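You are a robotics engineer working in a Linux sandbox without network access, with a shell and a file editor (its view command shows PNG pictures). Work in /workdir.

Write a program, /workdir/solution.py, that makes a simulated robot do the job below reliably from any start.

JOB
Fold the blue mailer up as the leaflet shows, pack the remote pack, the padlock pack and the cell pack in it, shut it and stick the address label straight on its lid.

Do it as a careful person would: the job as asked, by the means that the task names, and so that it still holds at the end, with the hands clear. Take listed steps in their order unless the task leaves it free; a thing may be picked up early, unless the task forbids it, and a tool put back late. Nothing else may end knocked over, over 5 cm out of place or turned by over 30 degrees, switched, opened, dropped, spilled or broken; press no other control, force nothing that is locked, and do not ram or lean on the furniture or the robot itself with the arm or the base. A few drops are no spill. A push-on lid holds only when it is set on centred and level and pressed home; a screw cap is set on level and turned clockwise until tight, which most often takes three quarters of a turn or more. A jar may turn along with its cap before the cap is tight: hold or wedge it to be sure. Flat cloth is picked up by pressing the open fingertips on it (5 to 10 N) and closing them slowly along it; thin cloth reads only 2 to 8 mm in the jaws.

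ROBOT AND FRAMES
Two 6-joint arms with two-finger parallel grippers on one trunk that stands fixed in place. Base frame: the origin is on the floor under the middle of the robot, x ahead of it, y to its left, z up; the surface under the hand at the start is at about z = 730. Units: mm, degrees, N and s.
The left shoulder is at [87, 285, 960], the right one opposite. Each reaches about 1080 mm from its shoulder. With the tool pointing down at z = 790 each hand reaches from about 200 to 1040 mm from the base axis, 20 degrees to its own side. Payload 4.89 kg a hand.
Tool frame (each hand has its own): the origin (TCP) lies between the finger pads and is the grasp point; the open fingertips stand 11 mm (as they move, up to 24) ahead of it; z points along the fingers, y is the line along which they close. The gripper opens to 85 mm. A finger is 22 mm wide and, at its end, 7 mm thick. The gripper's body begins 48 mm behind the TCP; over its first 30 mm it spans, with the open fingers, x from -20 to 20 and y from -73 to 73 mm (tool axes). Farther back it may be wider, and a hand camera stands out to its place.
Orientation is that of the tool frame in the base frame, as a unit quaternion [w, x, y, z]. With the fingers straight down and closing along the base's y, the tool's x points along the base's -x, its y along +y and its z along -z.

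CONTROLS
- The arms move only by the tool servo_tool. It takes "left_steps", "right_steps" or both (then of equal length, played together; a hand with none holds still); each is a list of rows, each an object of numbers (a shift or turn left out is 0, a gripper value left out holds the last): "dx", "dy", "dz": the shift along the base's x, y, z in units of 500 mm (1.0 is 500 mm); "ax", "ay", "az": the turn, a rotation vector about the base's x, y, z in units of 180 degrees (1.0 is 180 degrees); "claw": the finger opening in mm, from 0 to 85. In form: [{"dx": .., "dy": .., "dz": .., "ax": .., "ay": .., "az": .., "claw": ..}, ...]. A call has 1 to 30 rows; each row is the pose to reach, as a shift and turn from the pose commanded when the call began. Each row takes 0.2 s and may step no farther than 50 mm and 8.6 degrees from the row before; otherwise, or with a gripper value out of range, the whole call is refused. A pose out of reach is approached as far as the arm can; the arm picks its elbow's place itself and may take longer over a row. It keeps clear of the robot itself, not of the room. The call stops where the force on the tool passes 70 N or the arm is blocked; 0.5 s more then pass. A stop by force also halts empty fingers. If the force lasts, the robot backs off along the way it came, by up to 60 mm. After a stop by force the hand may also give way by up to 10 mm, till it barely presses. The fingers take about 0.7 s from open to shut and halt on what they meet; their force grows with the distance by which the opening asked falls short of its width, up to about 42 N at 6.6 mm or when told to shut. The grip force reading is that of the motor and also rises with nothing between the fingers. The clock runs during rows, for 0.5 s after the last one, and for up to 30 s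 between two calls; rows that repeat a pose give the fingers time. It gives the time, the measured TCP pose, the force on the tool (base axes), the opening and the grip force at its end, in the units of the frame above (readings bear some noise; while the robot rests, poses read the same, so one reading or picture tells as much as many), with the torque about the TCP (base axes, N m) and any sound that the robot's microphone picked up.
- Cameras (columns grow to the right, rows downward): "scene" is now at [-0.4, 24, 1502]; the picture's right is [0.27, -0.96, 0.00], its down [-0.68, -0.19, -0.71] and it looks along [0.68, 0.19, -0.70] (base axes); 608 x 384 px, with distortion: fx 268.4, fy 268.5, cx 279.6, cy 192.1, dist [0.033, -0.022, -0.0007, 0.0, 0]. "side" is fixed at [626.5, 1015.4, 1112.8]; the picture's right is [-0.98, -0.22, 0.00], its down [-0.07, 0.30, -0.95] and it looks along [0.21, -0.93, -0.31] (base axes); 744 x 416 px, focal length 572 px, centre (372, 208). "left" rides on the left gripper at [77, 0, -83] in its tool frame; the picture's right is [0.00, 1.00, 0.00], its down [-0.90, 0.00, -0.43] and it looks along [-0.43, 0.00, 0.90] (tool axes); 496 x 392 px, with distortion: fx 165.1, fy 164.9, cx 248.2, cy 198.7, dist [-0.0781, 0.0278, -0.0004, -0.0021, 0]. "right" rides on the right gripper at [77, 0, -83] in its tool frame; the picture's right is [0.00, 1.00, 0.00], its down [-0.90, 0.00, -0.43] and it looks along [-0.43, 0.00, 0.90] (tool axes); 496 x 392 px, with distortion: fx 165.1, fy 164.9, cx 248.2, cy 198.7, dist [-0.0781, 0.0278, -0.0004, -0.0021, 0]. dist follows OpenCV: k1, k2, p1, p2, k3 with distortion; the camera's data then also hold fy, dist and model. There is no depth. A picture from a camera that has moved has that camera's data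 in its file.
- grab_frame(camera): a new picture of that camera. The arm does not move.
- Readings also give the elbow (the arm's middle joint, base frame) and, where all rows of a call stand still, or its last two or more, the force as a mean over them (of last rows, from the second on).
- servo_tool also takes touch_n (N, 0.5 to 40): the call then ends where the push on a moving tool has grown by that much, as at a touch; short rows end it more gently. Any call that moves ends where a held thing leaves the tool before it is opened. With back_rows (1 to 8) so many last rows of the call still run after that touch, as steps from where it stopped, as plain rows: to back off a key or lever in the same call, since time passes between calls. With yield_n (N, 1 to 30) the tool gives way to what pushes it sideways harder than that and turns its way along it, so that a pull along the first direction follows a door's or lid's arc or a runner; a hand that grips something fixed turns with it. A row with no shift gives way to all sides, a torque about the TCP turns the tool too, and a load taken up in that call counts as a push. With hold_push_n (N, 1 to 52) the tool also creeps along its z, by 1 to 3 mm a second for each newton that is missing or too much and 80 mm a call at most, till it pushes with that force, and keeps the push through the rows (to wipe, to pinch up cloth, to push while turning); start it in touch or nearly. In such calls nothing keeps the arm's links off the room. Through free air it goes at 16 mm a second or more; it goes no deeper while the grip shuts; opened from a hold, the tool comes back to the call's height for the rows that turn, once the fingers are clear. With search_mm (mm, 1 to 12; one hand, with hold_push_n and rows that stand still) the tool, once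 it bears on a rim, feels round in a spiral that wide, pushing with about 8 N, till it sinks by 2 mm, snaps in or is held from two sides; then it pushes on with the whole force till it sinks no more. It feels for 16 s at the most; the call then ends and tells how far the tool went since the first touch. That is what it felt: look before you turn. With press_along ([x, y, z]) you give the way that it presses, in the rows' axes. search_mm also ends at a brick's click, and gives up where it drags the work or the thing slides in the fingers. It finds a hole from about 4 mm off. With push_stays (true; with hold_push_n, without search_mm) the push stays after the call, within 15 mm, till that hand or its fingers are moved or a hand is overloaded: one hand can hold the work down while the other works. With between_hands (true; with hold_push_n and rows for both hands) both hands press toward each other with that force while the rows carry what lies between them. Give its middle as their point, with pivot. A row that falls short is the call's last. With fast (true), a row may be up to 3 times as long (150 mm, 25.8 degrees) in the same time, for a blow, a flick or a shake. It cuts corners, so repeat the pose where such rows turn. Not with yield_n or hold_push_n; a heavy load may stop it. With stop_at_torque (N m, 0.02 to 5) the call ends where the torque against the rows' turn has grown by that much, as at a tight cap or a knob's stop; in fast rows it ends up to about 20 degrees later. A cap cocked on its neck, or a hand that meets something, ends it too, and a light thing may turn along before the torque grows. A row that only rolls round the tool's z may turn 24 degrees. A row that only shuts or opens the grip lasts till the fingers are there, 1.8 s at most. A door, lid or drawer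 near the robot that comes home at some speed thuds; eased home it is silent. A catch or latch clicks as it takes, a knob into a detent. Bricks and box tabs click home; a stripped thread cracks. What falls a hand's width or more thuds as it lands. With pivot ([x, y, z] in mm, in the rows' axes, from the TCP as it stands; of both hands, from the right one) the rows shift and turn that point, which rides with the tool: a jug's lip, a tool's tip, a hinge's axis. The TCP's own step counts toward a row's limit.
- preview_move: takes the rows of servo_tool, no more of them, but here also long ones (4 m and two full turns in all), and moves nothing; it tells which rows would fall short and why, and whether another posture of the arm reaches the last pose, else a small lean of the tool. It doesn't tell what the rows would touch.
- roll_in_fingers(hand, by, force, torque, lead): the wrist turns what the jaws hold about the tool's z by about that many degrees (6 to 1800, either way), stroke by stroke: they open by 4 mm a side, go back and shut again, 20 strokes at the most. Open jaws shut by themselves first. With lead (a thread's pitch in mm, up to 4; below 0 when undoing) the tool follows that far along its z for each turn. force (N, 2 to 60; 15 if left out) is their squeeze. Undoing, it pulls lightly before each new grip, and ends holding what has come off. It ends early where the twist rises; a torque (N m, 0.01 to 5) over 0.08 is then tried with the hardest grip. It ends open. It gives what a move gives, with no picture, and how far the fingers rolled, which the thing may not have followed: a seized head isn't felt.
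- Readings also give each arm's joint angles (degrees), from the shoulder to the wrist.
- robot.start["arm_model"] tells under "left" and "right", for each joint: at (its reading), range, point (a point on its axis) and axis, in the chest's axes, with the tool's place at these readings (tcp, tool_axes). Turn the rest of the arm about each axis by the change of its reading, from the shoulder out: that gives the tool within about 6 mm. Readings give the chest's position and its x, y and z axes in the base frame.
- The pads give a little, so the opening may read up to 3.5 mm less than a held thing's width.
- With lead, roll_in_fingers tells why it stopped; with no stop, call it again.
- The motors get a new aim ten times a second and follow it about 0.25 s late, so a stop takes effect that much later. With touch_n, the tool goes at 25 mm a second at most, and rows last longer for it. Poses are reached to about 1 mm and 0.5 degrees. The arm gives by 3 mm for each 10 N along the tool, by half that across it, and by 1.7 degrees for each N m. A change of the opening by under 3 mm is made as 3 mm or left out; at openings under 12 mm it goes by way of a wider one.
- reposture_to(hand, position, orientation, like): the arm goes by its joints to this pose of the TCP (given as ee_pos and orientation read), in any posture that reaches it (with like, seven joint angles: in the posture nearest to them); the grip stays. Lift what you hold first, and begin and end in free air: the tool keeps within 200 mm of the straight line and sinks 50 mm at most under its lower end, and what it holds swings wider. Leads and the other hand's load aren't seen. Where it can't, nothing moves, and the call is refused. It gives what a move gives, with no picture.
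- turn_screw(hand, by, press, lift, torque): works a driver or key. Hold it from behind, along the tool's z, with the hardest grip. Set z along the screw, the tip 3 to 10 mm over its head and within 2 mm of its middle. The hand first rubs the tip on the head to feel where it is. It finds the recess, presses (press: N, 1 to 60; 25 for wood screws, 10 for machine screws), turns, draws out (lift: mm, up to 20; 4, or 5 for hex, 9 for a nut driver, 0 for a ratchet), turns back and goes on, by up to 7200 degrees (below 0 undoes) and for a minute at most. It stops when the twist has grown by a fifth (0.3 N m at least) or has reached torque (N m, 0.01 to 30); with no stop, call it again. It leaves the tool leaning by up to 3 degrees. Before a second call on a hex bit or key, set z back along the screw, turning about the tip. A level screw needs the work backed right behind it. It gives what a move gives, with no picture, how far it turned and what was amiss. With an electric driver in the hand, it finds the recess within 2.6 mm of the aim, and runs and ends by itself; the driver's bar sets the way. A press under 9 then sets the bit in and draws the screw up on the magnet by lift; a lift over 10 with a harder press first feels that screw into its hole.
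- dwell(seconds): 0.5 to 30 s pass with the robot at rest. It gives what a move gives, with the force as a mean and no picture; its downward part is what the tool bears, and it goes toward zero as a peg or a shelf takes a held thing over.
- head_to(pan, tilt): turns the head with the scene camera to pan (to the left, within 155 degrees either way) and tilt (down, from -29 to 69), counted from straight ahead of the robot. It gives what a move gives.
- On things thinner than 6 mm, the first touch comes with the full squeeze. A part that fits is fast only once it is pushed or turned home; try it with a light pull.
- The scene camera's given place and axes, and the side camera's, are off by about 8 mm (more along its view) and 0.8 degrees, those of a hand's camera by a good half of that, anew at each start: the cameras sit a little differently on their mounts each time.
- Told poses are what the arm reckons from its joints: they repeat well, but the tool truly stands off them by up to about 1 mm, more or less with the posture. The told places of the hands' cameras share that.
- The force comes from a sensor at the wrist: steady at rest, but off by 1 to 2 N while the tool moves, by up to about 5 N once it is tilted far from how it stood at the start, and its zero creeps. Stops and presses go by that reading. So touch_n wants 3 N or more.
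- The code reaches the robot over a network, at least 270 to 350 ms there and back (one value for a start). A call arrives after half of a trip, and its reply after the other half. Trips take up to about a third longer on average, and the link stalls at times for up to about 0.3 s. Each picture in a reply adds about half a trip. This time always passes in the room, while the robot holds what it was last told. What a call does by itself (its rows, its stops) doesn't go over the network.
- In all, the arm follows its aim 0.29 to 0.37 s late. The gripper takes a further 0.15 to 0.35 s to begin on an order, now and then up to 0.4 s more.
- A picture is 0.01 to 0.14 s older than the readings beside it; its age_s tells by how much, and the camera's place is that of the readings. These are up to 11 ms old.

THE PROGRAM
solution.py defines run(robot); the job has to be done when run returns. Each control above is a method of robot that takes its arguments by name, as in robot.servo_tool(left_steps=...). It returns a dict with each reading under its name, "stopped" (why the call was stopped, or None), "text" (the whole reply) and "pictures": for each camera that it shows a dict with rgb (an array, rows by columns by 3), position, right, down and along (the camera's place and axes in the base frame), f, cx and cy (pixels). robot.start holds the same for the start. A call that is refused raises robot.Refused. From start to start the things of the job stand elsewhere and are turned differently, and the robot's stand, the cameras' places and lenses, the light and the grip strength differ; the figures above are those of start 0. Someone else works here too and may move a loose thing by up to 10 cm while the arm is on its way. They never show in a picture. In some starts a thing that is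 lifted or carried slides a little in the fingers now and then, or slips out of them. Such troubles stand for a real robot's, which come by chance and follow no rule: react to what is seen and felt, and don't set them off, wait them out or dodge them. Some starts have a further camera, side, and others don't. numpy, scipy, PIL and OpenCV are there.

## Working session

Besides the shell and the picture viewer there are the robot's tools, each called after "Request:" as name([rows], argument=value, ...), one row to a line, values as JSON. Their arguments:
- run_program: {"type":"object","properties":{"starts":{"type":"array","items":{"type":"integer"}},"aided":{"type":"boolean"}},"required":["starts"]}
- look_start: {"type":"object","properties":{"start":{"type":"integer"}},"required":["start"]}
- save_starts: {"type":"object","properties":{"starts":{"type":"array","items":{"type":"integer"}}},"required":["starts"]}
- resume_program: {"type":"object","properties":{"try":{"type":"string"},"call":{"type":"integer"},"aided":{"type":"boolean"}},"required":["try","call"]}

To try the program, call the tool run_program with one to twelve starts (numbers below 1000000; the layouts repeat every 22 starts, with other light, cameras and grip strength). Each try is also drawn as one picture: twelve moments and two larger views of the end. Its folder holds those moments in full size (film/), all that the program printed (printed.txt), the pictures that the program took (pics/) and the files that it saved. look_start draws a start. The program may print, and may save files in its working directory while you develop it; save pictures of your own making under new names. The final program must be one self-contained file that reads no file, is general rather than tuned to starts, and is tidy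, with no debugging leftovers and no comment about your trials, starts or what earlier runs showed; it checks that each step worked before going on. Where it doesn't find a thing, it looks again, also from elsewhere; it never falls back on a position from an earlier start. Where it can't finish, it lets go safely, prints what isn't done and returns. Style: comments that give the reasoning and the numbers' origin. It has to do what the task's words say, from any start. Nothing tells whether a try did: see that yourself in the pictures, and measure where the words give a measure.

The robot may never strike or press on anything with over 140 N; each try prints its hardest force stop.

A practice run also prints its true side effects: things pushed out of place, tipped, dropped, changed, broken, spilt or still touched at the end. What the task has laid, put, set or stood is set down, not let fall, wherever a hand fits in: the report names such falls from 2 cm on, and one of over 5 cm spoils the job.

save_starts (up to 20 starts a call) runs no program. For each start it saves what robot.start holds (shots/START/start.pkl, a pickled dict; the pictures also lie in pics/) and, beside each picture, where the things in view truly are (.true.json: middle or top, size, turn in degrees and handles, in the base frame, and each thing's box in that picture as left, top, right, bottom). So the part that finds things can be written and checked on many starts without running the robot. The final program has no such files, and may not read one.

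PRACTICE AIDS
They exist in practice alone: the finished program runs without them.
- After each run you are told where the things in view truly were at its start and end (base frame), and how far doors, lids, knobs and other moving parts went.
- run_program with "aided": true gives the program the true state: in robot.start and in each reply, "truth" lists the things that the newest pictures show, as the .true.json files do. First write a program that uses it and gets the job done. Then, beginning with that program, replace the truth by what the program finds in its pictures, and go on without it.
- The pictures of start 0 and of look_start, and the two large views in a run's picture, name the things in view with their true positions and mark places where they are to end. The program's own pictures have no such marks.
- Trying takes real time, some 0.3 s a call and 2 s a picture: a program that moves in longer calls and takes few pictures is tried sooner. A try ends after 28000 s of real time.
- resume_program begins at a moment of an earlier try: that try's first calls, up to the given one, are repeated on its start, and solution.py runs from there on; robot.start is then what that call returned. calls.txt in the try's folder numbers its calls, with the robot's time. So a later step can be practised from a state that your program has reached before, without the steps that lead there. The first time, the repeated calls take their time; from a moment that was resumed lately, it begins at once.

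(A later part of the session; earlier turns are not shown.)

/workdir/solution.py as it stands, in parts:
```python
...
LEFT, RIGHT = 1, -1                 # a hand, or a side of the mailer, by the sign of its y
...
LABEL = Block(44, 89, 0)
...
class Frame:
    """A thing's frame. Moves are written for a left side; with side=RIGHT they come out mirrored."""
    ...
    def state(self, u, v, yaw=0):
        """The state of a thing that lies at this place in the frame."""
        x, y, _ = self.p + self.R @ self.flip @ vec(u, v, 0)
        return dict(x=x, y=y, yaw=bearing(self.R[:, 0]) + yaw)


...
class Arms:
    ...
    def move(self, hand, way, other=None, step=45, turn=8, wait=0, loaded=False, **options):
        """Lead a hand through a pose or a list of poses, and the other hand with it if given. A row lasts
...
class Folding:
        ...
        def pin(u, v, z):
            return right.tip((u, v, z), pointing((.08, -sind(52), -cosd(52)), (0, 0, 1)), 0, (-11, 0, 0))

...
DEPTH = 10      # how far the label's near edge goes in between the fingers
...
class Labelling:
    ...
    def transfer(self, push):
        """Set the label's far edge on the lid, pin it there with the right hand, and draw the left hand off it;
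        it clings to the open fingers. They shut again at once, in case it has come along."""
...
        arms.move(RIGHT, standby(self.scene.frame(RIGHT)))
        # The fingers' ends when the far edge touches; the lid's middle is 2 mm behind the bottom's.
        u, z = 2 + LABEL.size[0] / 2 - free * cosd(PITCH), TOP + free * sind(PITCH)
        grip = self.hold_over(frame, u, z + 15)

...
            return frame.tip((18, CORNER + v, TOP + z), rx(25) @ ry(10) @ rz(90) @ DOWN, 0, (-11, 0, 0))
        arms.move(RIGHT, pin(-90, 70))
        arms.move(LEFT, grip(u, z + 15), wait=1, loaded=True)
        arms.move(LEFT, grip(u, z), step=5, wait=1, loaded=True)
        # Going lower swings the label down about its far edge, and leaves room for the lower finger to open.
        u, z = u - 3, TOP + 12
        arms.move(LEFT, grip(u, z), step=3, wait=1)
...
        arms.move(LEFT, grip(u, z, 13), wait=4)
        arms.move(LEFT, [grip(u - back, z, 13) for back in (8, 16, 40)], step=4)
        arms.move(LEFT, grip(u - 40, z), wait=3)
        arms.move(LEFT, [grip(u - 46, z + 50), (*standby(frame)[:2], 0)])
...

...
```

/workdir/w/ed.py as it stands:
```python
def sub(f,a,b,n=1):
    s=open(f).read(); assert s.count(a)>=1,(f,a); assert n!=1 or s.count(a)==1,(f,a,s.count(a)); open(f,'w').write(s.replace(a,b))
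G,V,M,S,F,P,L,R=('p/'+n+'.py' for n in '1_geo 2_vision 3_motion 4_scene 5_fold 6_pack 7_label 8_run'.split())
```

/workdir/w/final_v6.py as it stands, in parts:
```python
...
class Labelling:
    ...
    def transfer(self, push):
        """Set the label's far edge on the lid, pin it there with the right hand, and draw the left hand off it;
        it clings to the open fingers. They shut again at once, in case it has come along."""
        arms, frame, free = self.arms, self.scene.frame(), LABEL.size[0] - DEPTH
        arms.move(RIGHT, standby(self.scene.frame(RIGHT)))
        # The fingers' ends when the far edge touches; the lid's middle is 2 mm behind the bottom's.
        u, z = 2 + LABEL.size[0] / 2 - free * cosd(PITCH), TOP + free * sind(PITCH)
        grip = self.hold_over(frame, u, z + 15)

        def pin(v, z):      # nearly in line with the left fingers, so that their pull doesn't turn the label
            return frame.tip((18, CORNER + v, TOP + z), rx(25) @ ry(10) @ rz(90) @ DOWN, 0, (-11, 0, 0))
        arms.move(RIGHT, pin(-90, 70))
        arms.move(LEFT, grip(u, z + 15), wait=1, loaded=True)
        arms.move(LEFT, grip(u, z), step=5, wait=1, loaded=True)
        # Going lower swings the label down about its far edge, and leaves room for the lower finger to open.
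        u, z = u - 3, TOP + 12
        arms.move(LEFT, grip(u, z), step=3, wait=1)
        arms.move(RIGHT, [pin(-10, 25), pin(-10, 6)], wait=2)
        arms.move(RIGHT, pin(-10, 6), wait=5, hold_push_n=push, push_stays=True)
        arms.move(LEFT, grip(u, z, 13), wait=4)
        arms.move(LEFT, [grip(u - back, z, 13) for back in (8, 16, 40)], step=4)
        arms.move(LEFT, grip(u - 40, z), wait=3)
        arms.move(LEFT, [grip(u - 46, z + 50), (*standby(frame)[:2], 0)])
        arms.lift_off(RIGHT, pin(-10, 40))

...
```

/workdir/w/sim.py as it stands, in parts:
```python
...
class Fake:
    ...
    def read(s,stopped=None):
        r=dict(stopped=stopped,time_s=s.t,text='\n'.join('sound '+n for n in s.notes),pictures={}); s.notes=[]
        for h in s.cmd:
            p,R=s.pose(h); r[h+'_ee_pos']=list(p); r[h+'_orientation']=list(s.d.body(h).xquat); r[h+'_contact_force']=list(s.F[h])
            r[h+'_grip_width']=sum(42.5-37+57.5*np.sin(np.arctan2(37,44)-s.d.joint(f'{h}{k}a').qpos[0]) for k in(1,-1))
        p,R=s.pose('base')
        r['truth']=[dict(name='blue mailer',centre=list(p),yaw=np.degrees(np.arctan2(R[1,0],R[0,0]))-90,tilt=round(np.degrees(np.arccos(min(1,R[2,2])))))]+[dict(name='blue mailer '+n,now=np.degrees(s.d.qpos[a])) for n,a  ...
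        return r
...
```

Request:
resume_program(try="075_start169", call=437, aided=true)

```text
start 169: the program ran to its end; ended at 848 s after 9 calls; force stops 0; side effects: none; picture: runs/081_start169/film.png
truly, at the start (base frame, mm): blue mailer middle [774.0, 244.0, 731.0], turned -84.0 degrees; remote pack middle [752.0, -38.0, 739.0], turned -81.0 degrees; blue mailer inside top [778.0, 245.0, 733.0], turned -84.0 degrees; padlock pack middle [1009.0, 105.0, 738.0], turned -144.0 degrees; cell pack middle [924.0, 28.0, 738.0], turned -158.0 degrees; address label middle [871.0, 520.0, 806.0], turned -85.0 degrees; green lead middle [777.0, -120.0, 734.0]; black lead middle [777.0, -225.0, 734.0]; white lead middle [776.0, -330.0, 734.0]; green plug middle [878.0, -146.0, 737.0], turned -90.0 degrees; black plug middle [868.0, -199.0, 737.0], turned -90.0 degrees; green plug middle [878.0, -94.0, 737.0], turned -90.0 degrees; black plug middle [868.0, -251.0, 737.0], turned -90.0 degrees; blue mailer left inner wall middle [753.0, 437.0, 731.0], turned to -0.0 degrees (shut 90.0, open 0.0); blue mailer left front ear middle [681.0, 347.0, 731.0], turned to -0.0 degrees (shut 90.0, open 0.0); blue mailer left wall top middle [757.0, 403.0, 731.0], turned to -0.0 degrees (shut 90.0, open 0.0)
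truly, at the end (base frame, mm): blue mailer middle [717.0, 216.0, 731.0], turned -89.0 degrees; remote pack middle [723.0, 262.0, 742.0], turned -88.0 degrees; blue mailer inside top [721.0, 217.0, 733.0], turned -89.0 degrees; padlock pack middle [725.0, 164.0, 741.0], turned -89.0 degrees; cell pack middle [724.0, 211.0, 741.0], turned 90.0 degrees; address label middle [721.0, 219.0, 794.0], turned -89.0 degrees; blue mailer lid middle [718.0, 216.0, 792.0], turned to 91.5 degrees (shut 90.0, open 0.0); blue mailer right wall top middle [720.0, 126.0, 794.0], turned to 90.5 degrees (shut 90.0, open 0.0); blue mailer tuck flap middle [669.0, 215.0, 762.0], turned to 88.1 degrees (shut 90.0, open 0.0); blue mailer front wall middle [666.0, 215.0, 763.0], turned to 89.3 degrees (shut 90.0, open 0.0); blue mailer left wall top middle [715.0, 307.0, 794.0], turned to 92.1 degrees (shut 90.0, open 0.0); blue mailer right lid wing middle [721.0, 135.0, 769.0], turned to 90.5 degrees (shut 90.0, open 0.0); blue mailer back wall middle [768.0, 218.0, 763.0], turned to 91.1 degrees (shut 90.0, open 0.0); blue mailer right inner wall middle [719.0, 130.0, 764.0], turned to 88.9 degrees (shut 90.0, open 0.0); blue mailer right front ear middle [690.0, 126.0, 762.0], turned to 89.4 degrees (shut 90.0, open 0.0); blue mailer right outer wall middle [720.0, 123.0, 763.0], turned to 89.6 degrees (shut 90.0, open 0.0)
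truly, parts that move: blue mailer left inner wall turns from 90 (shut) to 0 (open) degrees: -0 at the start, -0 to 109.4 on the way, 87.3 at the end; blue mailer left front ear turns from 90 (shut) to 0 (open) degrees: -0 at the start, -0 to 170.7 on the way, 89.4 at the end; blue mailer left wall top turns from 90 (shut) to 0 (open) degrees: -0 at the start, -0 to 99.4 on the way, 92.1 at the end; blue mailer left outer wall turns from 90 (shut) to 0 (open) degrees: -0 at the start, -0 to 90.4 on the way, 89.6 at the end; blue mailer left back ear turns from 90 (shut) to 0 (open) degrees: 0 at the start, -12.1 to 172 on the way, 89.5 at the end; blue mailer front wall turns from 90 (shut) to 0 (open) degrees: 0 at the start, 0 to 94.5 on the way, 89.3 at the end; blue mailer back wall turns from 90 (shut) to 0 (open) degrees: -0 at the start, -0 to 148.4 on the way, 91.1 at the end; blue mailer right back ear turns from 90 (shut) to 0 (open) degrees: 0 at the start, -27.9 to 171.7 on the way, 89.5 at the end
The mailer is folded, packed, shut and labelled.
```

Request:
resume_program(try="075_start159", call=403, aided=true)

```text
start 159: the program ran to its end; ended at 881 s after 9 calls; force stops 0; side effects: none; picture: runs/082_start159/film.png
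truly, at the start (base frame, mm): blue mailer middle [705.0, 253.0, 731.0], turned -81.0 degrees; remote pack middle [650.0, 16.0, 739.0], turned -17.0 degrees; blue mailer inside top [709.0, 254.0, 733.0], turned -81.0 degrees; padlock pack middle [793.0, -25.0, 738.0], turned -109.0 degrees; cell pack middle [881.0, 30.0, 738.0], turned 25.0 degrees; address label middle [896.0, 514.0, 806.0], turned -102.0 degrees; blue mailer left front ear middle [608.0, 352.0, 731.0], turned to -0.0 degrees (shut 90.0, open 0.0); green lead middle [727.0, -120.0, 734.0]; blue mailer left inner wall middle [676.0, 445.0, 731.0], turned to -0.0 degrees (shut 90.0, open 0.0); black lead middle [727.0, -225.0, 734.0]; blue mailer left wall top middle [681.0, 411.0, 731.0], turned to -0.0 degrees (shut 90.0, open 0.0); blue mailer left outer wall middle [686.0, 377.0, 731.0], turned to -0.0 degrees (shut 90.0, open 0.0); blue mailer right inner wall middle [734.0, 61.0, 731.0], turned to -0.0 degrees (shut 90.0, open 0.0); blue mailer right front ear middle [641.0, 130.0, 731.0], turned to -0.0 degrees (shut 90.0, open 0.0); blue mailer front wall middle [623.0, 241.0, 731.0], turned to 0.0 degrees (shut 90.0, open 0.0); green plug middle [828.0, -94.0, 737.0], turned -90.0 degrees
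truly, at the end (base frame, mm): blue mailer middle [682.0, 216.0, 731.0], turned -90.0 degrees; remote pack middle [688.0, 262.0, 742.0], turned -90.0 degrees; blue mailer inside top [686.0, 216.0, 733.0], turned -90.0 degrees; padlock pack middle [687.0, 165.0, 741.0], turned -89.0 degrees; cell pack middle [688.0, 212.0, 741.0], turned -90.0 degrees; address label middle [684.0, 218.0, 794.0], turned -92.0 degrees; blue mailer lid middle [682.0, 216.0, 792.0], turned to 91.5 degrees (shut 90.0, open 0.0); blue mailer right wall top middle [682.0, 125.0, 795.0], turned to 88.5 degrees (shut 90.0, open 0.0); blue mailer tuck flap middle [633.0, 215.0, 762.0], turned to 88.1 degrees (shut 90.0, open 0.0); blue mailer front wall middle [630.0, 215.0, 763.0], turned to 89.3 degrees (shut 90.0, open 0.0); blue mailer right lid wing middle [684.0, 135.0, 769.0], turned to 92.9 degrees (shut 90.0, open 0.0); blue mailer left wall top middle [682.0, 306.0, 794.0], turned to 91.0 degrees (shut 90.0, open 0.0); blue mailer back wall middle [733.0, 216.0, 763.0], turned to 91.1 degrees (shut 90.0, open 0.0); blue mailer right inner wall middle [682.0, 129.0, 764.0], turned to 90.9 degrees (shut 90.0, open 0.0); blue mailer right front ear middle [653.0, 125.0, 762.0], turned to 89.4 degrees (shut 90.0, open 0.0); blue mailer right outer wall middle [682.0, 122.0, 763.0], turned to 89.6 degrees (shut 90.0, open 0.0)
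truly, parts that move: blue mailer left front ear turns from 90 (shut) to 0 (open) degrees: -0 at the start, -0 to 172 on the way, 89.4 at the end; blue mailer left inner wall turns from 90 (shut) to 0 (open) degrees: -0 at the start, -0 to 109.4 on the way, 88.3 at the end; blue mailer left wall top turns from 90 (shut) to 0 (open) degrees: -0 at the start, -0 to 99.4 on the way, 91 at the end; blue mailer left outer wall turns from 90 (shut) to 0 (open) degrees: -0 at the start, -0 to 90.4 on the way, 89.6 at the end; blue mailer right inner wall turns from 90 (shut) to 0 (open) degrees: -0 at the start, -0 to 109.5 on the way, 90.9 at the end; blue mailer right front ear turns from 90 (shut) to 0 (open) degrees: -0 at the start, -0 to 172 on the way, 89.4 at the end; blue mailer front wall turns from 90 (shut) to 0 (open) degrees: 0 at the start, 0 to 94.7 on the way, 89.3 at the end; blue mailer back wall turns from 90 (shut) to 0 (open) degrees: -0 at the start, -0 to 149.2 on the way, 91.1 at the end
The mailer is folded, packed, shut and labelled.
```

```bash
cd /workdir; for d in $(ls -d runs/* | tail -4); do echo $d; grep -o -E "^#[0-9]+|F[LR]\([^)]*\)|lab\([^)]*\)|^1[0-9][0-9] .*|EXC.*|STOP.*" $d/log.txt | tr '\n' ' '; echo; done; cp w/final_v6.py solution.py
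```

```text
runs/079_start160
#406 FL(1.5,0.8,6.6) FR(1.2,-1.6,9.3) #407 FL(1.5,1.5,7.2) FR(2.1,-0.2,6.8) #408 FR(1.1,-0.5,8.3) #409 FR(0.9,-2.4,7.3) #410 FR(0.8,-2.4,7.1) #411 FR(1.3,-0.9,7.3) #412 #413 160 [-0.4  3.3 -0.4] 
runs/080_start163
#406 FR(-1.1,-1.8,11.0) lab(7.5,2.2,75.0,0.4,25.0) #407 FR(0.4,0.2,8.9) lab(7.5,2.2,75.0,1.4,25.0) #408 FL(-0.6,0.6,-4.5) FR(-2.8,-1.2,8.0) lab(4.5,1.2,76.0,0.4,11.0) #409 FR(-0.7,-2.7,8.1) lab(3.6,3.3,66.0,-1.6,3.0) #410 FR(-0.5,-2.5,7.9) lab(3.6,3.3,65.0,-1.6,3.0) #411 FR(-0.5,-2.8,7.9) #412 #413 163 [ 0.4  3.5 -2.1] 
runs/081_start169
#406 FR(-1.3,-3.3,11.7) lab(6.2,2.7,74.0,1.2,23.0) #407 FR(0.7,-0.9,8.2) #408 FR(-2.2,-1.9,9.1) lab(4.1,0.8,75.0,-0.8,9.0) #409 FR(-1.6,-1.6,7.3) lab(4.2,2.8,65.0,-0.8,1.0) #410 FR(-1.7,-1.6,7.3) #411 FR(-1.9,-2.0,7.4) lab(4.2,2.8,64.0,-0.8,2.0) #412 lab(4.2,2.8,64.0,-0.8,3.0) #413 169 [ 0.9  2.7 -0.4] 
runs/082_start159
#406 FR(1.2,-3.8,13.7) lab(6.0,3.6,73.0,-0.4,22.0) #407 FL(-1.6,2.1,3.9) FR(2.1,0.7,9.0) lab(6.0,3.6,74.0,-0.4,22.0) #408 FR(-0.8,-2.0,8.5) lab(4.0,1.6,75.0,-2.4,7.0) #409 FR(-0.3,-1.8,7.2) lab(3.0,3.6,67.0,-2.4,2.0) #410 FR(-0.3,-1.6,7.4) #411 FR(-1.1,-2.6,8.6) lab(3.0,3.6,66.0,-2.4,2.0) #412 lab(3.0,3.6,64.0,-2.4,3.0) #413 159 [ 0.7  3.3 -1.7] 
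```

```bash
cd /workdir && cat p/[0-9]*.py | cmp - w/final_v6.py && sed -n '/    def state(self/,/^$/p' solution.py && python3 - <<'E'
exec(open('w/ed.py').read())
sub(L,"""        arms, frame, free = self.arms, self.scene.frame(), LABEL.size[0] - DEPTH
""","""        # Held by a corner, the label droops and lands 3 mm to the left and most of a degree clockwise of its aim.
        arms, frame, free = self.arms, Frame(self.scene.frame().state(0, -3, .7)), LABEL.size[0] - DEPTH
""")
sub(L,"# nearly in line with the left fingers, so","# in line with the left fingers, so")
sub(L,"[pin(-10, 25), pin(-10, 6)]","[pin(0, 25), pin(0, 6)]")
sub(L,"arms.move(RIGHT, pin(-10, 6), wait=5","arms.move(RIGHT, pin(0, 6), wait=5")
sub(L,"pin(-10, 40)","pin(0, 40)")
E
w/build; diff w/final_v6.py solution.py; awk 'length>120' solution.py | wc -l; cp solution.py w/final_v7.py
```

```text
    def state(self, u, v, yaw=0):
        """The state of a thing that lies at this place in the frame."""
        x, y, _ = self.p + self.R @ self.flip @ vec(u, v, 0)
        return dict(x=x, y=y, yaw=bearing(self.R[:, 0]) + yaw)

1861c1861,1862
<         arms, frame, free = self.arms, self.scene.frame(), LABEL.size[0] - DEPTH
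---
>         # Held by a corner, the label droops and lands 3 mm to the left and most of a degree clockwise of its aim.
>         arms, frame, free = self.arms, Frame(self.scene.frame().state(0, -3, .7)), LABEL.size[0] - DEPTH
1867c1868
<         def pin(v, z):      # nearly in line with the left fingers, so that their pull doesn't turn the label
---
>         def pin(v, z):      # in line with the left fingers, so that their pull doesn't turn the label
1875,1876c1876,1877
<         arms.move(RIGHT, [pin(-10, 25), pin(-10, 6)], wait=2)
<         arms.move(RIGHT, pin(-10, 6), wait=5, hold_push_n=push, push_stays=True)
---
>         arms.move(RIGHT, [pin(0, 25), pin(0, 6)], wait=2)
>         arms.move(RIGHT, pin(0, 6), wait=5, hold_push_n=push, push_stays=True)
1881c1882
<         arms.lift_off(RIGHT, pin(-10, 40))
---
>         arms.lift_off(RIGHT, pin(0, 40))
0
```

Request:
run_program(starts=[192,193,194,195,196,197,198,199,200,201,202,203])

```text
start 192: the program ran to its end; ended at 922 s after 464 calls; force stops 0; side effects: none; picture: runs/083_start192/film.png
truly, at the start (base frame, mm): blue mailer middle [787.0, 301.0, 731.0], turned -68.0 degrees; remote pack middle [729.0, 35.0, 739.0], turned -31.0 degrees; blue mailer inside top [790.0, 302.0, 733.0], turned -68.0 degrees; padlock pack middle [820.0, 8.0, 738.0], turned -107.0 degrees; cell pack middle [986.0, 86.0, 738.0], turned 153.0 degrees; address label middle [938.0, 551.0, 806.0], turned -79.0 degrees; blue mailer left front ear middle [669.0, 375.0, 731.0], turned to -0.0 degrees (shut 90.0, open 0.0); black lead middle [777.0, -175.0, 734.0]; green lead middle [777.0, -70.0, 734.0]; blue mailer left inner wall middle [714.0, 481.0, 731.0], turned to -0.0 degrees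 (shut 90.0, open 0.0); blue mailer left wall top middle [727.0, 449.0, 731.0], turned to -0.0 degrees (shut 90.0, open 0.0); blue mailer left outer wall middle [740.0, 417.0, 731.0], turned to -0.0 degrees (shut 90.0, open 0.0); white lead middle [776.0, -280.0, 734.0]; blue mailer front wall middle [710.0, 270.0, 731.0], turned to 0.0 degrees (shut 90.0, open 0.0); black plug middle [868.0, -149.0, 737.0], turned -90.0 degrees; green plug middle [878.0, -96.0, 737.0], turned -90.0 degrees
truly, at the end (base frame, mm): blue mailer middle [721.0, 221.0, 731.0], turned -89.0 degrees; remote pack middle [727.0, 266.0, 742.0], turned -90.0 degrees; blue mailer inside top [725.0, 221.0, 733.0], turned -89.0 degrees; padlock pack middle [728.0, 172.0, 741.0], turned -90.0 degrees; cell pack middle [727.0, 216.0, 741.0], turned 90.0 degrees; address label middle [725.0, 221.0, 794.0], turned -89.0 degrees; blue mailer left wall top middle [720.0, 311.0, 794.0], turned to 91.8 degrees (shut 90.0, open 0.0); blue mailer left front ear middle [691.0, 311.0, 762.0], turned to 89.4 degrees (shut 90.0, open 0.0); blue mailer left outer wall middle [720.0, 315.0, 763.0], turned to 89.6 degrees (shut 90.0, open 0.0); blue mailer left lid wing middle [722.0, 302.0, 769.0], turned to 93.2 degrees (shut 90.0, open 0.0); blue mailer left inner wall middle [720.0, 308.0, 764.0], turned to 87.6 degrees (shut 90.0, open 0.0); blue mailer left back ear middle [748.0, 312.0, 761.0], turned to 89.5 degrees (shut 90.0, open 0.0); blue mailer lid middle [722.0, 221.0, 792.0], turned to 91.5 degrees (shut 90.0, open 0.0); blue mailer front wall middle [669.0, 221.0, 763.0], turned to 89.3 degrees (shut 90.0, open 0.0); blue mailer tuck flap middle [672.0, 221.0, 762.0], turned to 88.1 degrees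 (shut 90.0, open 0.0); white lead middle [776.0, -280.0, 734.0]
truly, parts that move: blue mailer left front ear turns from 90 (shut) to 0 (open) degrees: -0 at the start, -0 to 171.1 on the way, 89.4 at the end; blue mailer left inner wall turns from 90 (shut) to 0 (open) degrees: -0 at the start, -0 to 109.8 on the way, 87.6 at the end; blue mailer left wall top turns from 90 (shut) to 0 (open) degrees: -0 at the start, -0 to 99.3 on the way, 91.8 at the end; blue mailer left outer wall turns from 90 (shut) to 0 (open) degrees: -0 at the start, -0 to 90.4 on the way, 89.6 at the end; blue mailer front wall turns from 90 (shut) to 0 (open) degrees: 0 at the start, 0 to 95.8 on the way, 89.3 at the end; blue mailer left back ear turns from 90 (shut) to 0 (open) degrees: 0 at the start, -12.6 to 172 on the way, 89.5 at the end; blue mailer right outer wall turns from 90 (shut) to 0 (open) degrees: -0 at the start, -0.8 to 90.4 on the way, 89.6 at the end; blue mailer right back ear turns from 90 (shut) to 0 (open) degrees: 0 at the start, -28.9 to 172 on the way, 89.5 at the end
The label lies 2 mm from the middle of the lid, turned by 0 degrees.
The mailer is folded, packed, shut and labelled.

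start 193: the program ran to its end; ended at 976 s after 528 calls; force stops 0; side effects: none; picture: runs/083_start193/film.png
truly, at the start (base frame, mm): blue mailer middle [799.0, 290.0, 731.0], turned -102.0 degrees; remote pack middle [695.0, 25.0, 739.0], turned 134.0 degrees; blue mailer inside top [803.0, 290.0, 733.0], turned -102.0 degrees; padlock pack middle [886.0, 45.0, 738.0], turned -35.0 degrees; cell pack middle [1047.0, 107.0, 738.0], turned 151.0 degrees; address label middle [914.0, 544.0, 806.0], turned -92.0 degrees; blue mailer front wall middle [718.0, 308.0, 731.0], turned to 0.0 degrees (shut 90.0, open 0.0); green lead middle [777.0, -70.0, 734.0]; blue mailer right front ear middle [695.0, 197.0, 731.0], turned to -0.0 degrees (shut 90.0, open 0.0); blue mailer right inner wall middle [758.0, 101.0, 731.0], turned to -0.0 degrees (shut 90.0, open 0.0); blue mailer left front ear middle [742.0, 417.0, 731.0], turned to -0.0 degrees (shut 90.0, open 0.0); black lead middle [777.0, -175.0, 734.0]; blue mailer right wall top middle [765.0, 134.0, 731.0], turned to -0.0 degrees (shut 90.0, open 0.0); blue mailer right outer wall middle [773.0, 168.0, 731.0], turned to -0.0 degrees (shut 90.0, open 0.0); green plug middle [878.0, -44.0, 737.0], turned -90.0 degrees; green plug middle [878.0, -96.0, 737.0], turned -90.0 degrees
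truly, at the end (base frame, mm): blue mailer middle [722.0, 217.0, 731.0], turned -90.0 degrees; remote pack middle [730.0, 262.0, 742.0], turned 89.0 degrees; blue mailer inside top [726.0, 217.0, 733.0], turned -90.0 degrees; padlock pack middle [727.0, 167.0, 741.0], turned -91.0 degrees; cell pack middle [728.0, 212.0, 741.0], turned 89.0 degrees; address label middle [727.0, 217.0, 794.0], turned -90.0 degrees; blue mailer left wall top middle [723.0, 308.0, 794.0], turned to 94.0 degrees (shut 90.0, open 0.0); blue mailer left front ear middle [694.0, 308.0, 762.0], turned to 89.4 degrees (shut 90.0, open 0.0); blue mailer left outer wall middle [723.0, 311.0, 763.0], turned to 89.6 degrees (shut 90.0, open 0.0); blue mailer left lid wing middle [724.0, 298.0, 769.0], turned to 93.4 degrees (shut 90.0, open 0.0); blue mailer left inner wall middle [723.0, 304.0, 763.0], turned to 85.3 degrees (shut 90.0, open 0.0); blue mailer left back ear middle [751.0, 307.0, 761.0], turned to 89.5 degrees (shut 90.0, open 0.0); blue mailer lid middle [722.0, 217.0, 792.0], turned to 91.5 degrees (shut 90.0, open 0.0); blue mailer front wall middle [670.0, 218.0, 763.0], turned to 89.3 degrees (shut 90.0, open 0.0); blue mailer tuck flap middle [673.0, 218.0, 762.0], turned to 88.1 degrees (shut 90.0, open 0.0); white lead middle [777.0, -280.0, 734.0]
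truly, parts that move: blue mailer front wall turns from 90 (shut) to 0 (open) degrees: 0 at the start, 0 to 94.4 on the way, 89.3 at the end; blue mailer right front ear turns from 90 (shut) to 0 (open) degrees: -0 at the start, -0 to 172 on the way, 89.4 at the end; blue mailer right inner wall turns from 90 (shut) to 0 (open) degrees: -0 at the start, -0 to 109.4 on the way, 92 at the end; blue mailer left front ear turns from 90 (shut) to 0 (open) degrees: -0 at the start, -0 to 172 on the way, 89.4 at the end; blue mailer right wall top turns from 90 (shut) to 0 (open) degrees: -0 at the start, -0 to 99 on the way, 87.3 at the end; blue mailer right outer wall turns from 90 (shut) to 0 (open) degrees: -0 at the start, -0.2 to 90.4 on the way, 89.6 at the end; blue mailer left outer wall turns from 90 (shut) to 0 (open) degrees: -0 at the start, -0 to 90.4 on the way, 89.6 at the end; blue mailer left wall top turns from 90 (shut) to 0 (open) degrees: -0 at the start, -0 to 99.1 on the way, 94 at the end
Could not clear the work place: something slipped out of the right hand.
The label lies 1 mm from the middle of the lid, turned by 0 degrees.
The mailer is folded, packed, shut and labelled.

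start 194: the program ran to its end; ended at 1006 s after 612 calls; force stops 0; side effects: none; picture: runs/083_start194/film.png
truly, at the start (base frame, mm): blue mailer middle [720.0, 237.0, 731.0], turned -75.0 degrees; remote pack middle [879.0, 20.0, 739.0], turned -121.0 degrees; blue mailer inside top [724.0, 238.0, 733.0], turned -75.0 degrees; padlock pack middle [779.0, -25.0, 738.0], turned -76.0 degrees; cell pack middle [967.0, 62.0, 738.0], turned 1.0 degrees; address label middle [878.0, 468.0, 806.0], turned -76.0 degrees; blue mailer left front ear middle [612.0, 324.0, 731.0], turned to -0.0 degrees (shut 90.0, open 0.0); blue mailer left inner wall middle [669.0, 424.0, 731.0], turned to -0.0 degrees (shut 90.0, open 0.0); blue mailer left wall top middle [678.0, 391.0, 731.0], turned to -0.0 degrees (shut 90.0, open 0.0); green lead middle [727.0, -120.0, 734.0]; blue mailer left outer wall middle [688.0, 357.0, 731.0], turned to -0.0 degrees (shut 90.0, open 0.0); black lead middle [727.0, -225.0, 734.0]; blue mailer front wall middle [641.0, 215.0, 731.0], turned to 0.0 degrees (shut 90.0, open 0.0); blue mailer right front ear middle [672.0, 107.0, 731.0], turned to -0.0 degrees (shut 90.0, open 0.0); blue mailer left back ear middle [769.0, 367.0, 731.0], turned to 0.0 degrees (shut 90.0, open 0.0); green plug middle [828.0, -94.0, 737.0], turned -90.0 degrees
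truly, at the end (base frame, mm): blue mailer middle [687.0, 218.0, 731.0], turned -91.0 degrees; remote pack middle [695.0, 266.0, 742.0], turned -91.0 degrees; blue mailer inside top [691.0, 218.0, 733.0], turned -91.0 degrees; padlock pack middle [617.0, -140.0, 738.0], turned -90.0 degrees; cell pack middle [615.0, -54.0, 738.0], turned 90.0 degrees; address label middle [878.0, 468.0, 806.0], turned -76.0 degrees; blue mailer left lid wing middle [739.0, 323.0, 844.0], turned to 0.3 degrees (shut 90.0, open 0.0); blue mailer left wall top middle [688.0, 308.0, 794.0], turned to 94.1 degrees (shut 90.0, open 0.0); blue mailer left front ear middle [659.0, 309.0, 762.0], turned to 89.4 degrees (shut 90.0, open 0.0); blue mailer tuck flap middle [736.0, 218.0, 922.0], turned to 0.0 degrees (shut 90.0, open 0.0); blue mailer left outer wall middle [688.0, 312.0, 763.0], turned to 89.6 degrees (shut 90.0, open 0.0); blue mailer left inner wall middle [688.0, 305.0, 763.0], turned to 85.2 degrees (shut 90.0, open 0.0); blue mailer left back ear middle [717.0, 308.0, 762.0], turned to 89.4 degrees (shut 90.0, open 0.0); white lead middle [726.0, -330.0, 734.0]; blue mailer lid middle [738.0, 218.0, 844.0], turned to 1.0 degrees (shut 90.0, open 0.0); blue mailer front wall middle [635.0, 219.0, 763.0], turned to 89.3 degrees (shut 90.0, open 0.0)
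truly, parts that move: blue mailer left front ear turns from 90 (shut) to 0 (open) degrees: -0 at the start, -0 to 172 on the way, 89.4 at the end; blue mailer left inner wall turns from 90 (shut) to 0 (open) degrees: -0 at the start, -0 to 106.7 on the way, 85.2 at the end; blue mailer left wall top turns from 90 (shut) to 0 (open) degrees: -0 at the start, -0 to 99.2 on the way, 94.1 at the end; blue mailer left outer wall turns from 90 (shut) to 0 (open) degrees: -0 at the start, -0 to 90.4 on the way, 89.6 at the end; blue mailer front wall turns from 90 (shut) to 0 (open) degrees: 0 at the start, 0 to 96.3 on the way, 89.3 at the end; blue mailer right front ear turns from 90 (shut) to 0 (open) degrees: -0 at the start, -0 to 172 on the way, 89.4 at the end; blue mailer left back ear turns from 90 (shut) to 0 (open) degrees: 0 at the start, -15.3 to 172 on the way, 89.4 at the end; blue mailer right outer wall turns from 90 (shut) to 0 (open) degrees: -0 at the start, -0 to 90.4 on the way, 89.6 at the end
Could not pack the padlock pack: the padlock pack was not found.
Could not pack the padlock pack: the padlock pack was not found.
Could not pack the padlock pack: the padlock pack was not found.
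Could not pack the padlock pack: the padlock pack was not found.
Could not pack the padlock pack: there is no way to move the padlock pack aside.
Could not pack the padlock pack: there is no way to move the padlock pack aside.
Could not pack the padlock pack: there is no way to move the padlock pack aside.
Could not pack the padlock pack: there is no way to move the padlock pack aside.
Not done: pack the padlock pack; pack the cell pack; fold the tuck and the wings; shut the lid; lay the label on the lid; press the label down

start 195: the program ran to its end; ended at 900 s after 473 calls; force stops 0; side effects: none; picture: runs/083_start195/film.png
truly, at the start (base frame, mm): blue mailer middle [736.0, 186.0, 731.0], turned -87.0 degrees; remote pack middle [688.0, -94.0, 739.0], turned 90.0 degrees; blue mailer inside top [740.0, 186.0, 733.0], turned -87.0 degrees; padlock pack middle [653.0, 20.0, 738.0], turned -80.0 degrees; cell pack middle [940.0, -58.0, 738.0], turned 112.0 degrees; address label middle [858.0, 438.0, 806.0], turned -74.0 degrees; blue mailer left inner wall middle [727.0, 379.0, 731.0], turned to -0.0 degrees (shut 90.0, open 0.0); blue mailer left front ear middle [649.0, 294.0, 731.0], turned to -0.0 degrees (shut 90.0, open 0.0); blue mailer left wall top middle [728.0, 345.0, 731.0], turned to -0.0 degrees (shut 90.0, open 0.0); green lead middle [727.0, -170.0, 734.0]; blue mailer left outer wall middle [730.0, 310.0, 731.0], turned to -0.0 degrees (shut 90.0, open 0.0); black lead middle [726.0, -275.0, 734.0]; blue mailer right inner wall middle [746.0, -8.0, 731.0], turned to -0.0 degrees (shut 90.0, open 0.0); green plug middle [828.0, -144.0, 737.0], turned -90.0 degrees; green plug middle [828.0, -196.0, 737.0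], turned -90.0 degrees; blue mailer left back ear middle [812.0, 302.0, 731.0], turned to 0.0 degrees (shut 90.0, open 0.0)
truly, at the end (base frame, mm): blue mailer middle [687.0, 217.0, 731.0], turned -90.0 degrees; remote pack middle [694.0, 265.0, 742.0], turned 90.0 degrees; blue mailer inside top [691.0, 217.0, 733.0], turned -90.0 degrees; padlock pack middle [693.0, 167.0, 741.0], turned -89.0 degrees; cell pack middle [692.0, 213.0, 741.0], turned 92.0 degrees; address label middle [688.0, 218.0, 794.0], turned -91.0 degrees; blue mailer left wall top middle [687.0, 307.0, 794.0], turned to 91.7 degrees (shut 90.0, open 0.0); blue mailer left front ear middle [658.0, 307.0, 762.0], turned to 89.4 degrees (shut 90.0, open 0.0); blue mailer left outer wall middle [687.0, 310.0, 763.0], turned to 89.6 degrees (shut 90.0, open 0.0); blue mailer left lid wing middle [689.0, 297.0, 769.0], turned to 92.9 degrees (shut 90.0, open 0.0); blue mailer left inner wall middle [687.0, 303.0, 764.0], turned to 87.7 degrees (shut 90.0, open 0.0); blue mailer left back ear middle [715.0, 307.0, 761.0], turned to 89.5 degrees (shut 90.0, open 0.0); white lead middle [726.0, -380.0, 734.0]; blue mailer lid middle [687.0, 217.0, 792.0], turned to 91.5 degrees (shut 90.0, open 0.0); black lead middle [726.0, -275.0, 734.0]; blue mailer front wall middle [635.0, 217.0, 763.0], turned to 89.3 degrees (shut 90.0, open 0.0)
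truly, parts that move: blue mailer left inner wall turns from 90 (shut) to 0 (open) degrees: -0 at the start, -0 to 109.6 on the way, 87.7 at the end; blue mailer left front ear turns from 90 (shut) to 0 (open) degrees: -0 at the start, -0 to 172 on the way, 89.4 at the end; blue mailer left wall top turns from 90 (shut) to 0 (open) degrees: -0 at the start, -0 to 99.1 on the way, 91.7 at the end; blue mailer left outer wall turns from 90 (shut) to 0 (open) degrees: -0 at the start, -0 to 90.4 on the way, 89.6 at the end; blue mailer right inner wall turns from 90 (shut) to 0 (open) degrees: -0 at the start, -0 to 107 on the way, 89.9 at the end; blue mailer left back ear turns from 90 (shut) to 0 (open) degrees: 0 at the start, -13.2 to 172 on the way, 89.5 at the end; blue mailer back wall turns from 90 (shut) to 0 (open) degrees: -0 at the start, -0 to 149.1 on the way, 91.1 at the end; blue mailer right back ear turns from 90 (shut) to 0 (open) degrees: 0 at the start, -30.4 to 171.9 on the way, 89.5 at the end
Could not pack the cell pack: the cell pack is not in the right hand.
The label lies 3 mm from the middle of the lid, turned by -0 degrees.
The mailer is folded, packed, shut and labelled.

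start 196: the program ran to its end; ended at 920 s after 499 calls; force stops 0; side effects: none; picture: runs/083_start196/film.png
truly, at the start (base frame, mm): blue mailer middle [759.0, 250.0, 731.0], turned -87.0 degrees; remote pack middle [705.0, -30.0, 739.0], turned 86.0 degrees; blue mailer inside top [763.0, 250.0, 733.0], turned -87.0 degrees; padlock pack middle [909.0, -1.0, 738.0], turned 8.0 degrees; cell pack middle [1025.0, 16.0, 738.0], turned -132.0 degrees; address label middle [908.0, 458.0, 806.0], turned -69.0 degrees; black lead middle [777.0, -225.0, 734.0]; green lead middle [777.0, -120.0, 734.0]; blue mailer left front ear middle [672.0, 358.0, 731.0], turned to -0.0 degrees (shut 90.0, open 0.0); white lead middle [776.0, -330.0, 734.0]; blue mailer left wall top middle [751.0, 409.0, 731.0], turned to -0.0 degrees (shut 90.0, open 0.0); blue mailer left outer wall middle [753.0, 374.0, 731.0], turned to -0.0 degrees (shut 90.0, open 0.0); blue mailer left inner wall middle [749.0, 443.0, 731.0], turned to -0.0 degrees (shut 90.0, open 0.0); black plug middle [868.0, -199.0, 737.0], turned -90.0 degrees; black plug middle [868.0, -251.0, 737.0], turned -90.0 degrees; green plug middle [878.0, -146.0, 737.0], turned -90.0 degrees
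truly, at the end (base frame, mm): blue mailer middle [726.0, 219.0, 731.0], turned -90.0 degrees; remote pack middle [733.0, 266.0, 742.0], turned 90.0 degrees; blue mailer inside top [730.0, 219.0, 733.0], turned -90.0 degrees; padlock pack middle [734.0, 169.0, 741.0], turned -89.0 degrees; cell pack middle [732.0, 216.0, 741.0], turned -90.0 degrees; address label middle [729.0, 219.0, 794.0], turned -89.0 degrees; blue mailer left wall top middle [725.0, 309.0, 794.0], turned to 92.0 degrees (shut 90.0, open 0.0); blue mailer left front ear middle [696.0, 309.0, 762.0], turned to 89.4 degrees (shut 90.0, open 0.0); blue mailer left outer wall middle [725.0, 312.0, 763.0], turned to 89.6 degrees (shut 90.0, open 0.0); blue mailer left lid wing middle [727.0, 300.0, 769.0], turned to 92.9 degrees (shut 90.0, open 0.0); blue mailer left inner wall middle [725.0, 305.0, 764.0], turned to 87.3 degrees (shut 90.0, open 0.0); blue mailer left back ear middle [754.0, 309.0, 761.0], turned to 89.5 degrees (shut 90.0, open 0.0); blue mailer lid middle [726.0, 219.0, 792.0], turned to 91.5 degrees (shut 90.0, open 0.0); white lead middle [776.0, -330.0, 734.0]; blue mailer front wall middle [674.0, 218.0, 763.0], turned to 89.3 degrees (shut 90.0, open 0.0); blue mailer tuck flap middle [677.0, 218.0, 762.0], turned to 88.1 degrees (shut 90.0, open 0.0)
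truly, parts that move: blue mailer left front ear turns from 90 (shut) to 0 (open) degrees: -0 at the start, -0 to 172 on the way, 89.4 at the end; blue mailer left wall top turns from 90 (shut) to 0 (open) degrees: -0 at the start, -0 to 99.3 on the way, 92 at the end; blue mailer left outer wall turns from 90 (shut) to 0 (open) degrees: -0 at the start, -0 to 90.4 on the way, 89.6 at the end; blue mailer left inner wall turns from 90 (shut) to 0 (open) degrees: -0 at the start, -0 to 104 on the way, 87.3 at the end; blue mailer front wall turns from 90 (shut) to 0 (open) degrees: 0 at the start, 0 to 95.3 on the way, 89.3 at the end; blue mailer left back ear turns from 90 (shut) to 0 (open) degrees: 0 at the start, -13.1 to 172 on the way, 89.5 at the end; blue mailer back wall turns from 90 (shut) to 0 (open) degrees: -0 at the start, -0 to 149 on the way, 91.2 at the end; blue mailer right front ear turns from 90 (shut) to 0 (open) degrees: -0 at the start, -0 to 172 on the way, 89.4 at the end
Could not clear the work place: a pose was out of reach.
The label lies 2 mm from the middle of the lid, turned by 0 degrees.
The mailer is folded, packed, shut and labelled.

start 197: the program ran to its end; ended at 986 s after 522 calls; force stops 0; side effects: none; picture: runs/083_start197/film.png
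truly, at the start (base frame, mm): blue mailer middle [820.0, 278.0, 731.0], turned -94.0 degrees; remote pack middle [927.0, 103.0, 739.0], turned -67.0 degrees; blue mailer inside top [824.0, 278.0, 733.0], turned -94.0 degrees; padlock pack middle [1030.0, 75.0, 738.0], turned -101.0 degrees; cell pack middle [707.0, 92.0, 738.0], turned -47.0 degrees; address label middle [987.0, 522.0, 806.0], turned -101.0 degrees; green lead middle [777.0, -70.0, 734.0]; black lead middle [777.0, -175.0, 734.0]; blue mailer right inner wall middle [805.0, 85.0, 731.0], turned to -0.0 degrees (shut 90.0, open 0.0); green plug middle [878.0, -44.0, 737.0], turned -90.0 degrees; green plug middle [878.0, -96.0, 737.0], turned -90.0 degrees; black plug middle [868.0, -149.0, 737.0], turned -90.0 degrees; blue mailer right wall top middle [808.0, 119.0, 731.0], turned to -0.0 degrees (shut 90.0, open 0.0); blue mailer right front ear middle [730.0, 172.0, 731.0], turned to -0.0 degrees (shut 90.0, open 0.0); white lead middle [776.0, -280.0, 734.0]; black plug middle [868.0, -201.0, 737.0], turned -90.0 degrees
truly, at the end (base frame, mm): blue mailer middle [724.0, 218.0, 731.0], turned -92.0 degrees; remote pack middle [733.0, 265.0, 742.0], turned -93.0 degrees; blue mailer inside top [728.0, 217.0, 733.0], turned -92.0 degrees; padlock pack middle [730.0, 167.0, 741.0], turned -92.0 degrees; cell pack middle [731.0, 213.0, 741.0], turned -92.0 degrees; address label middle [727.0, 217.0, 794.0], turned -92.0 degrees; blue mailer left wall top middle [727.0, 308.0, 794.0], turned to 92.9 degrees (shut 90.0, open 0.0); blue mailer left front ear middle [698.0, 309.0, 762.0], turned to 89.4 degrees (shut 90.0, open 0.0); blue mailer left outer wall middle [727.0, 311.0, 763.0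], turned to 89.6 degrees (shut 90.0, open 0.0); blue mailer left lid wing middle [728.0, 298.0, 769.0], turned to 94.2 degrees (shut 90.0, open 0.0); blue mailer left inner wall middle [727.0, 304.0, 764.0], turned to 86.5 degrees (shut 90.0, open 0.0); blue mailer left back ear middle [755.0, 307.0, 761.0], turned to 89.5 degrees (shut 90.0, open 0.0); blue mailer lid middle [724.0, 218.0, 792.0], turned to 91.5 degrees (shut 90.0, open 0.0); blue mailer front wall middle [672.0, 220.0, 763.0], turned to 89.3 degrees (shut 90.0, open 0.0); blue mailer tuck flap middle [675.0, 219.0, 762.0], turned to 88.1 degrees (shut 90.0, open 0.0); white lead middle [776.0, -280.0, 734.0]
truly, parts that move: blue mailer right inner wall turns from 90 (shut) to 0 (open) degrees: -0 at the start, -0 to 109.4 on the way, 89.6 at the end; blue mailer right wall top turns from 90 (shut) to 0 (open) degrees: -0 at the start, -0 to 98.5 on the way, 89.7 at the end; blue mailer right front ear turns from 90 (shut) to 0 (open) degrees: -0 at the start, -0 to 172 on the way, 89.4 at the end; blue mailer front wall turns from 90 (shut) to 0 (open) degrees: 0 at the start, 0 to 95.5 on the way, 89.3 at the end; blue mailer left front ear turns from 90 (shut) to 0 (open) degrees: -0 at the start, -0 to 170.7 on the way, 89.4 at the end; blue mailer back wall turns from 90 (shut) to 0 (open) degrees: -0 at the start, -0 to 149 on the way, 91.1 at the end; blue mailer right back ear turns from 90 (shut) to 0 (open) degrees: 0 at the start, -30.3 to 171.7 on the way, 89.5 at the end; blue mailer right outer wall turns from 90 (shut) to 0 (open) degrees: -0 at the start, -0 to 90.4 on the way, 89.6 at the end
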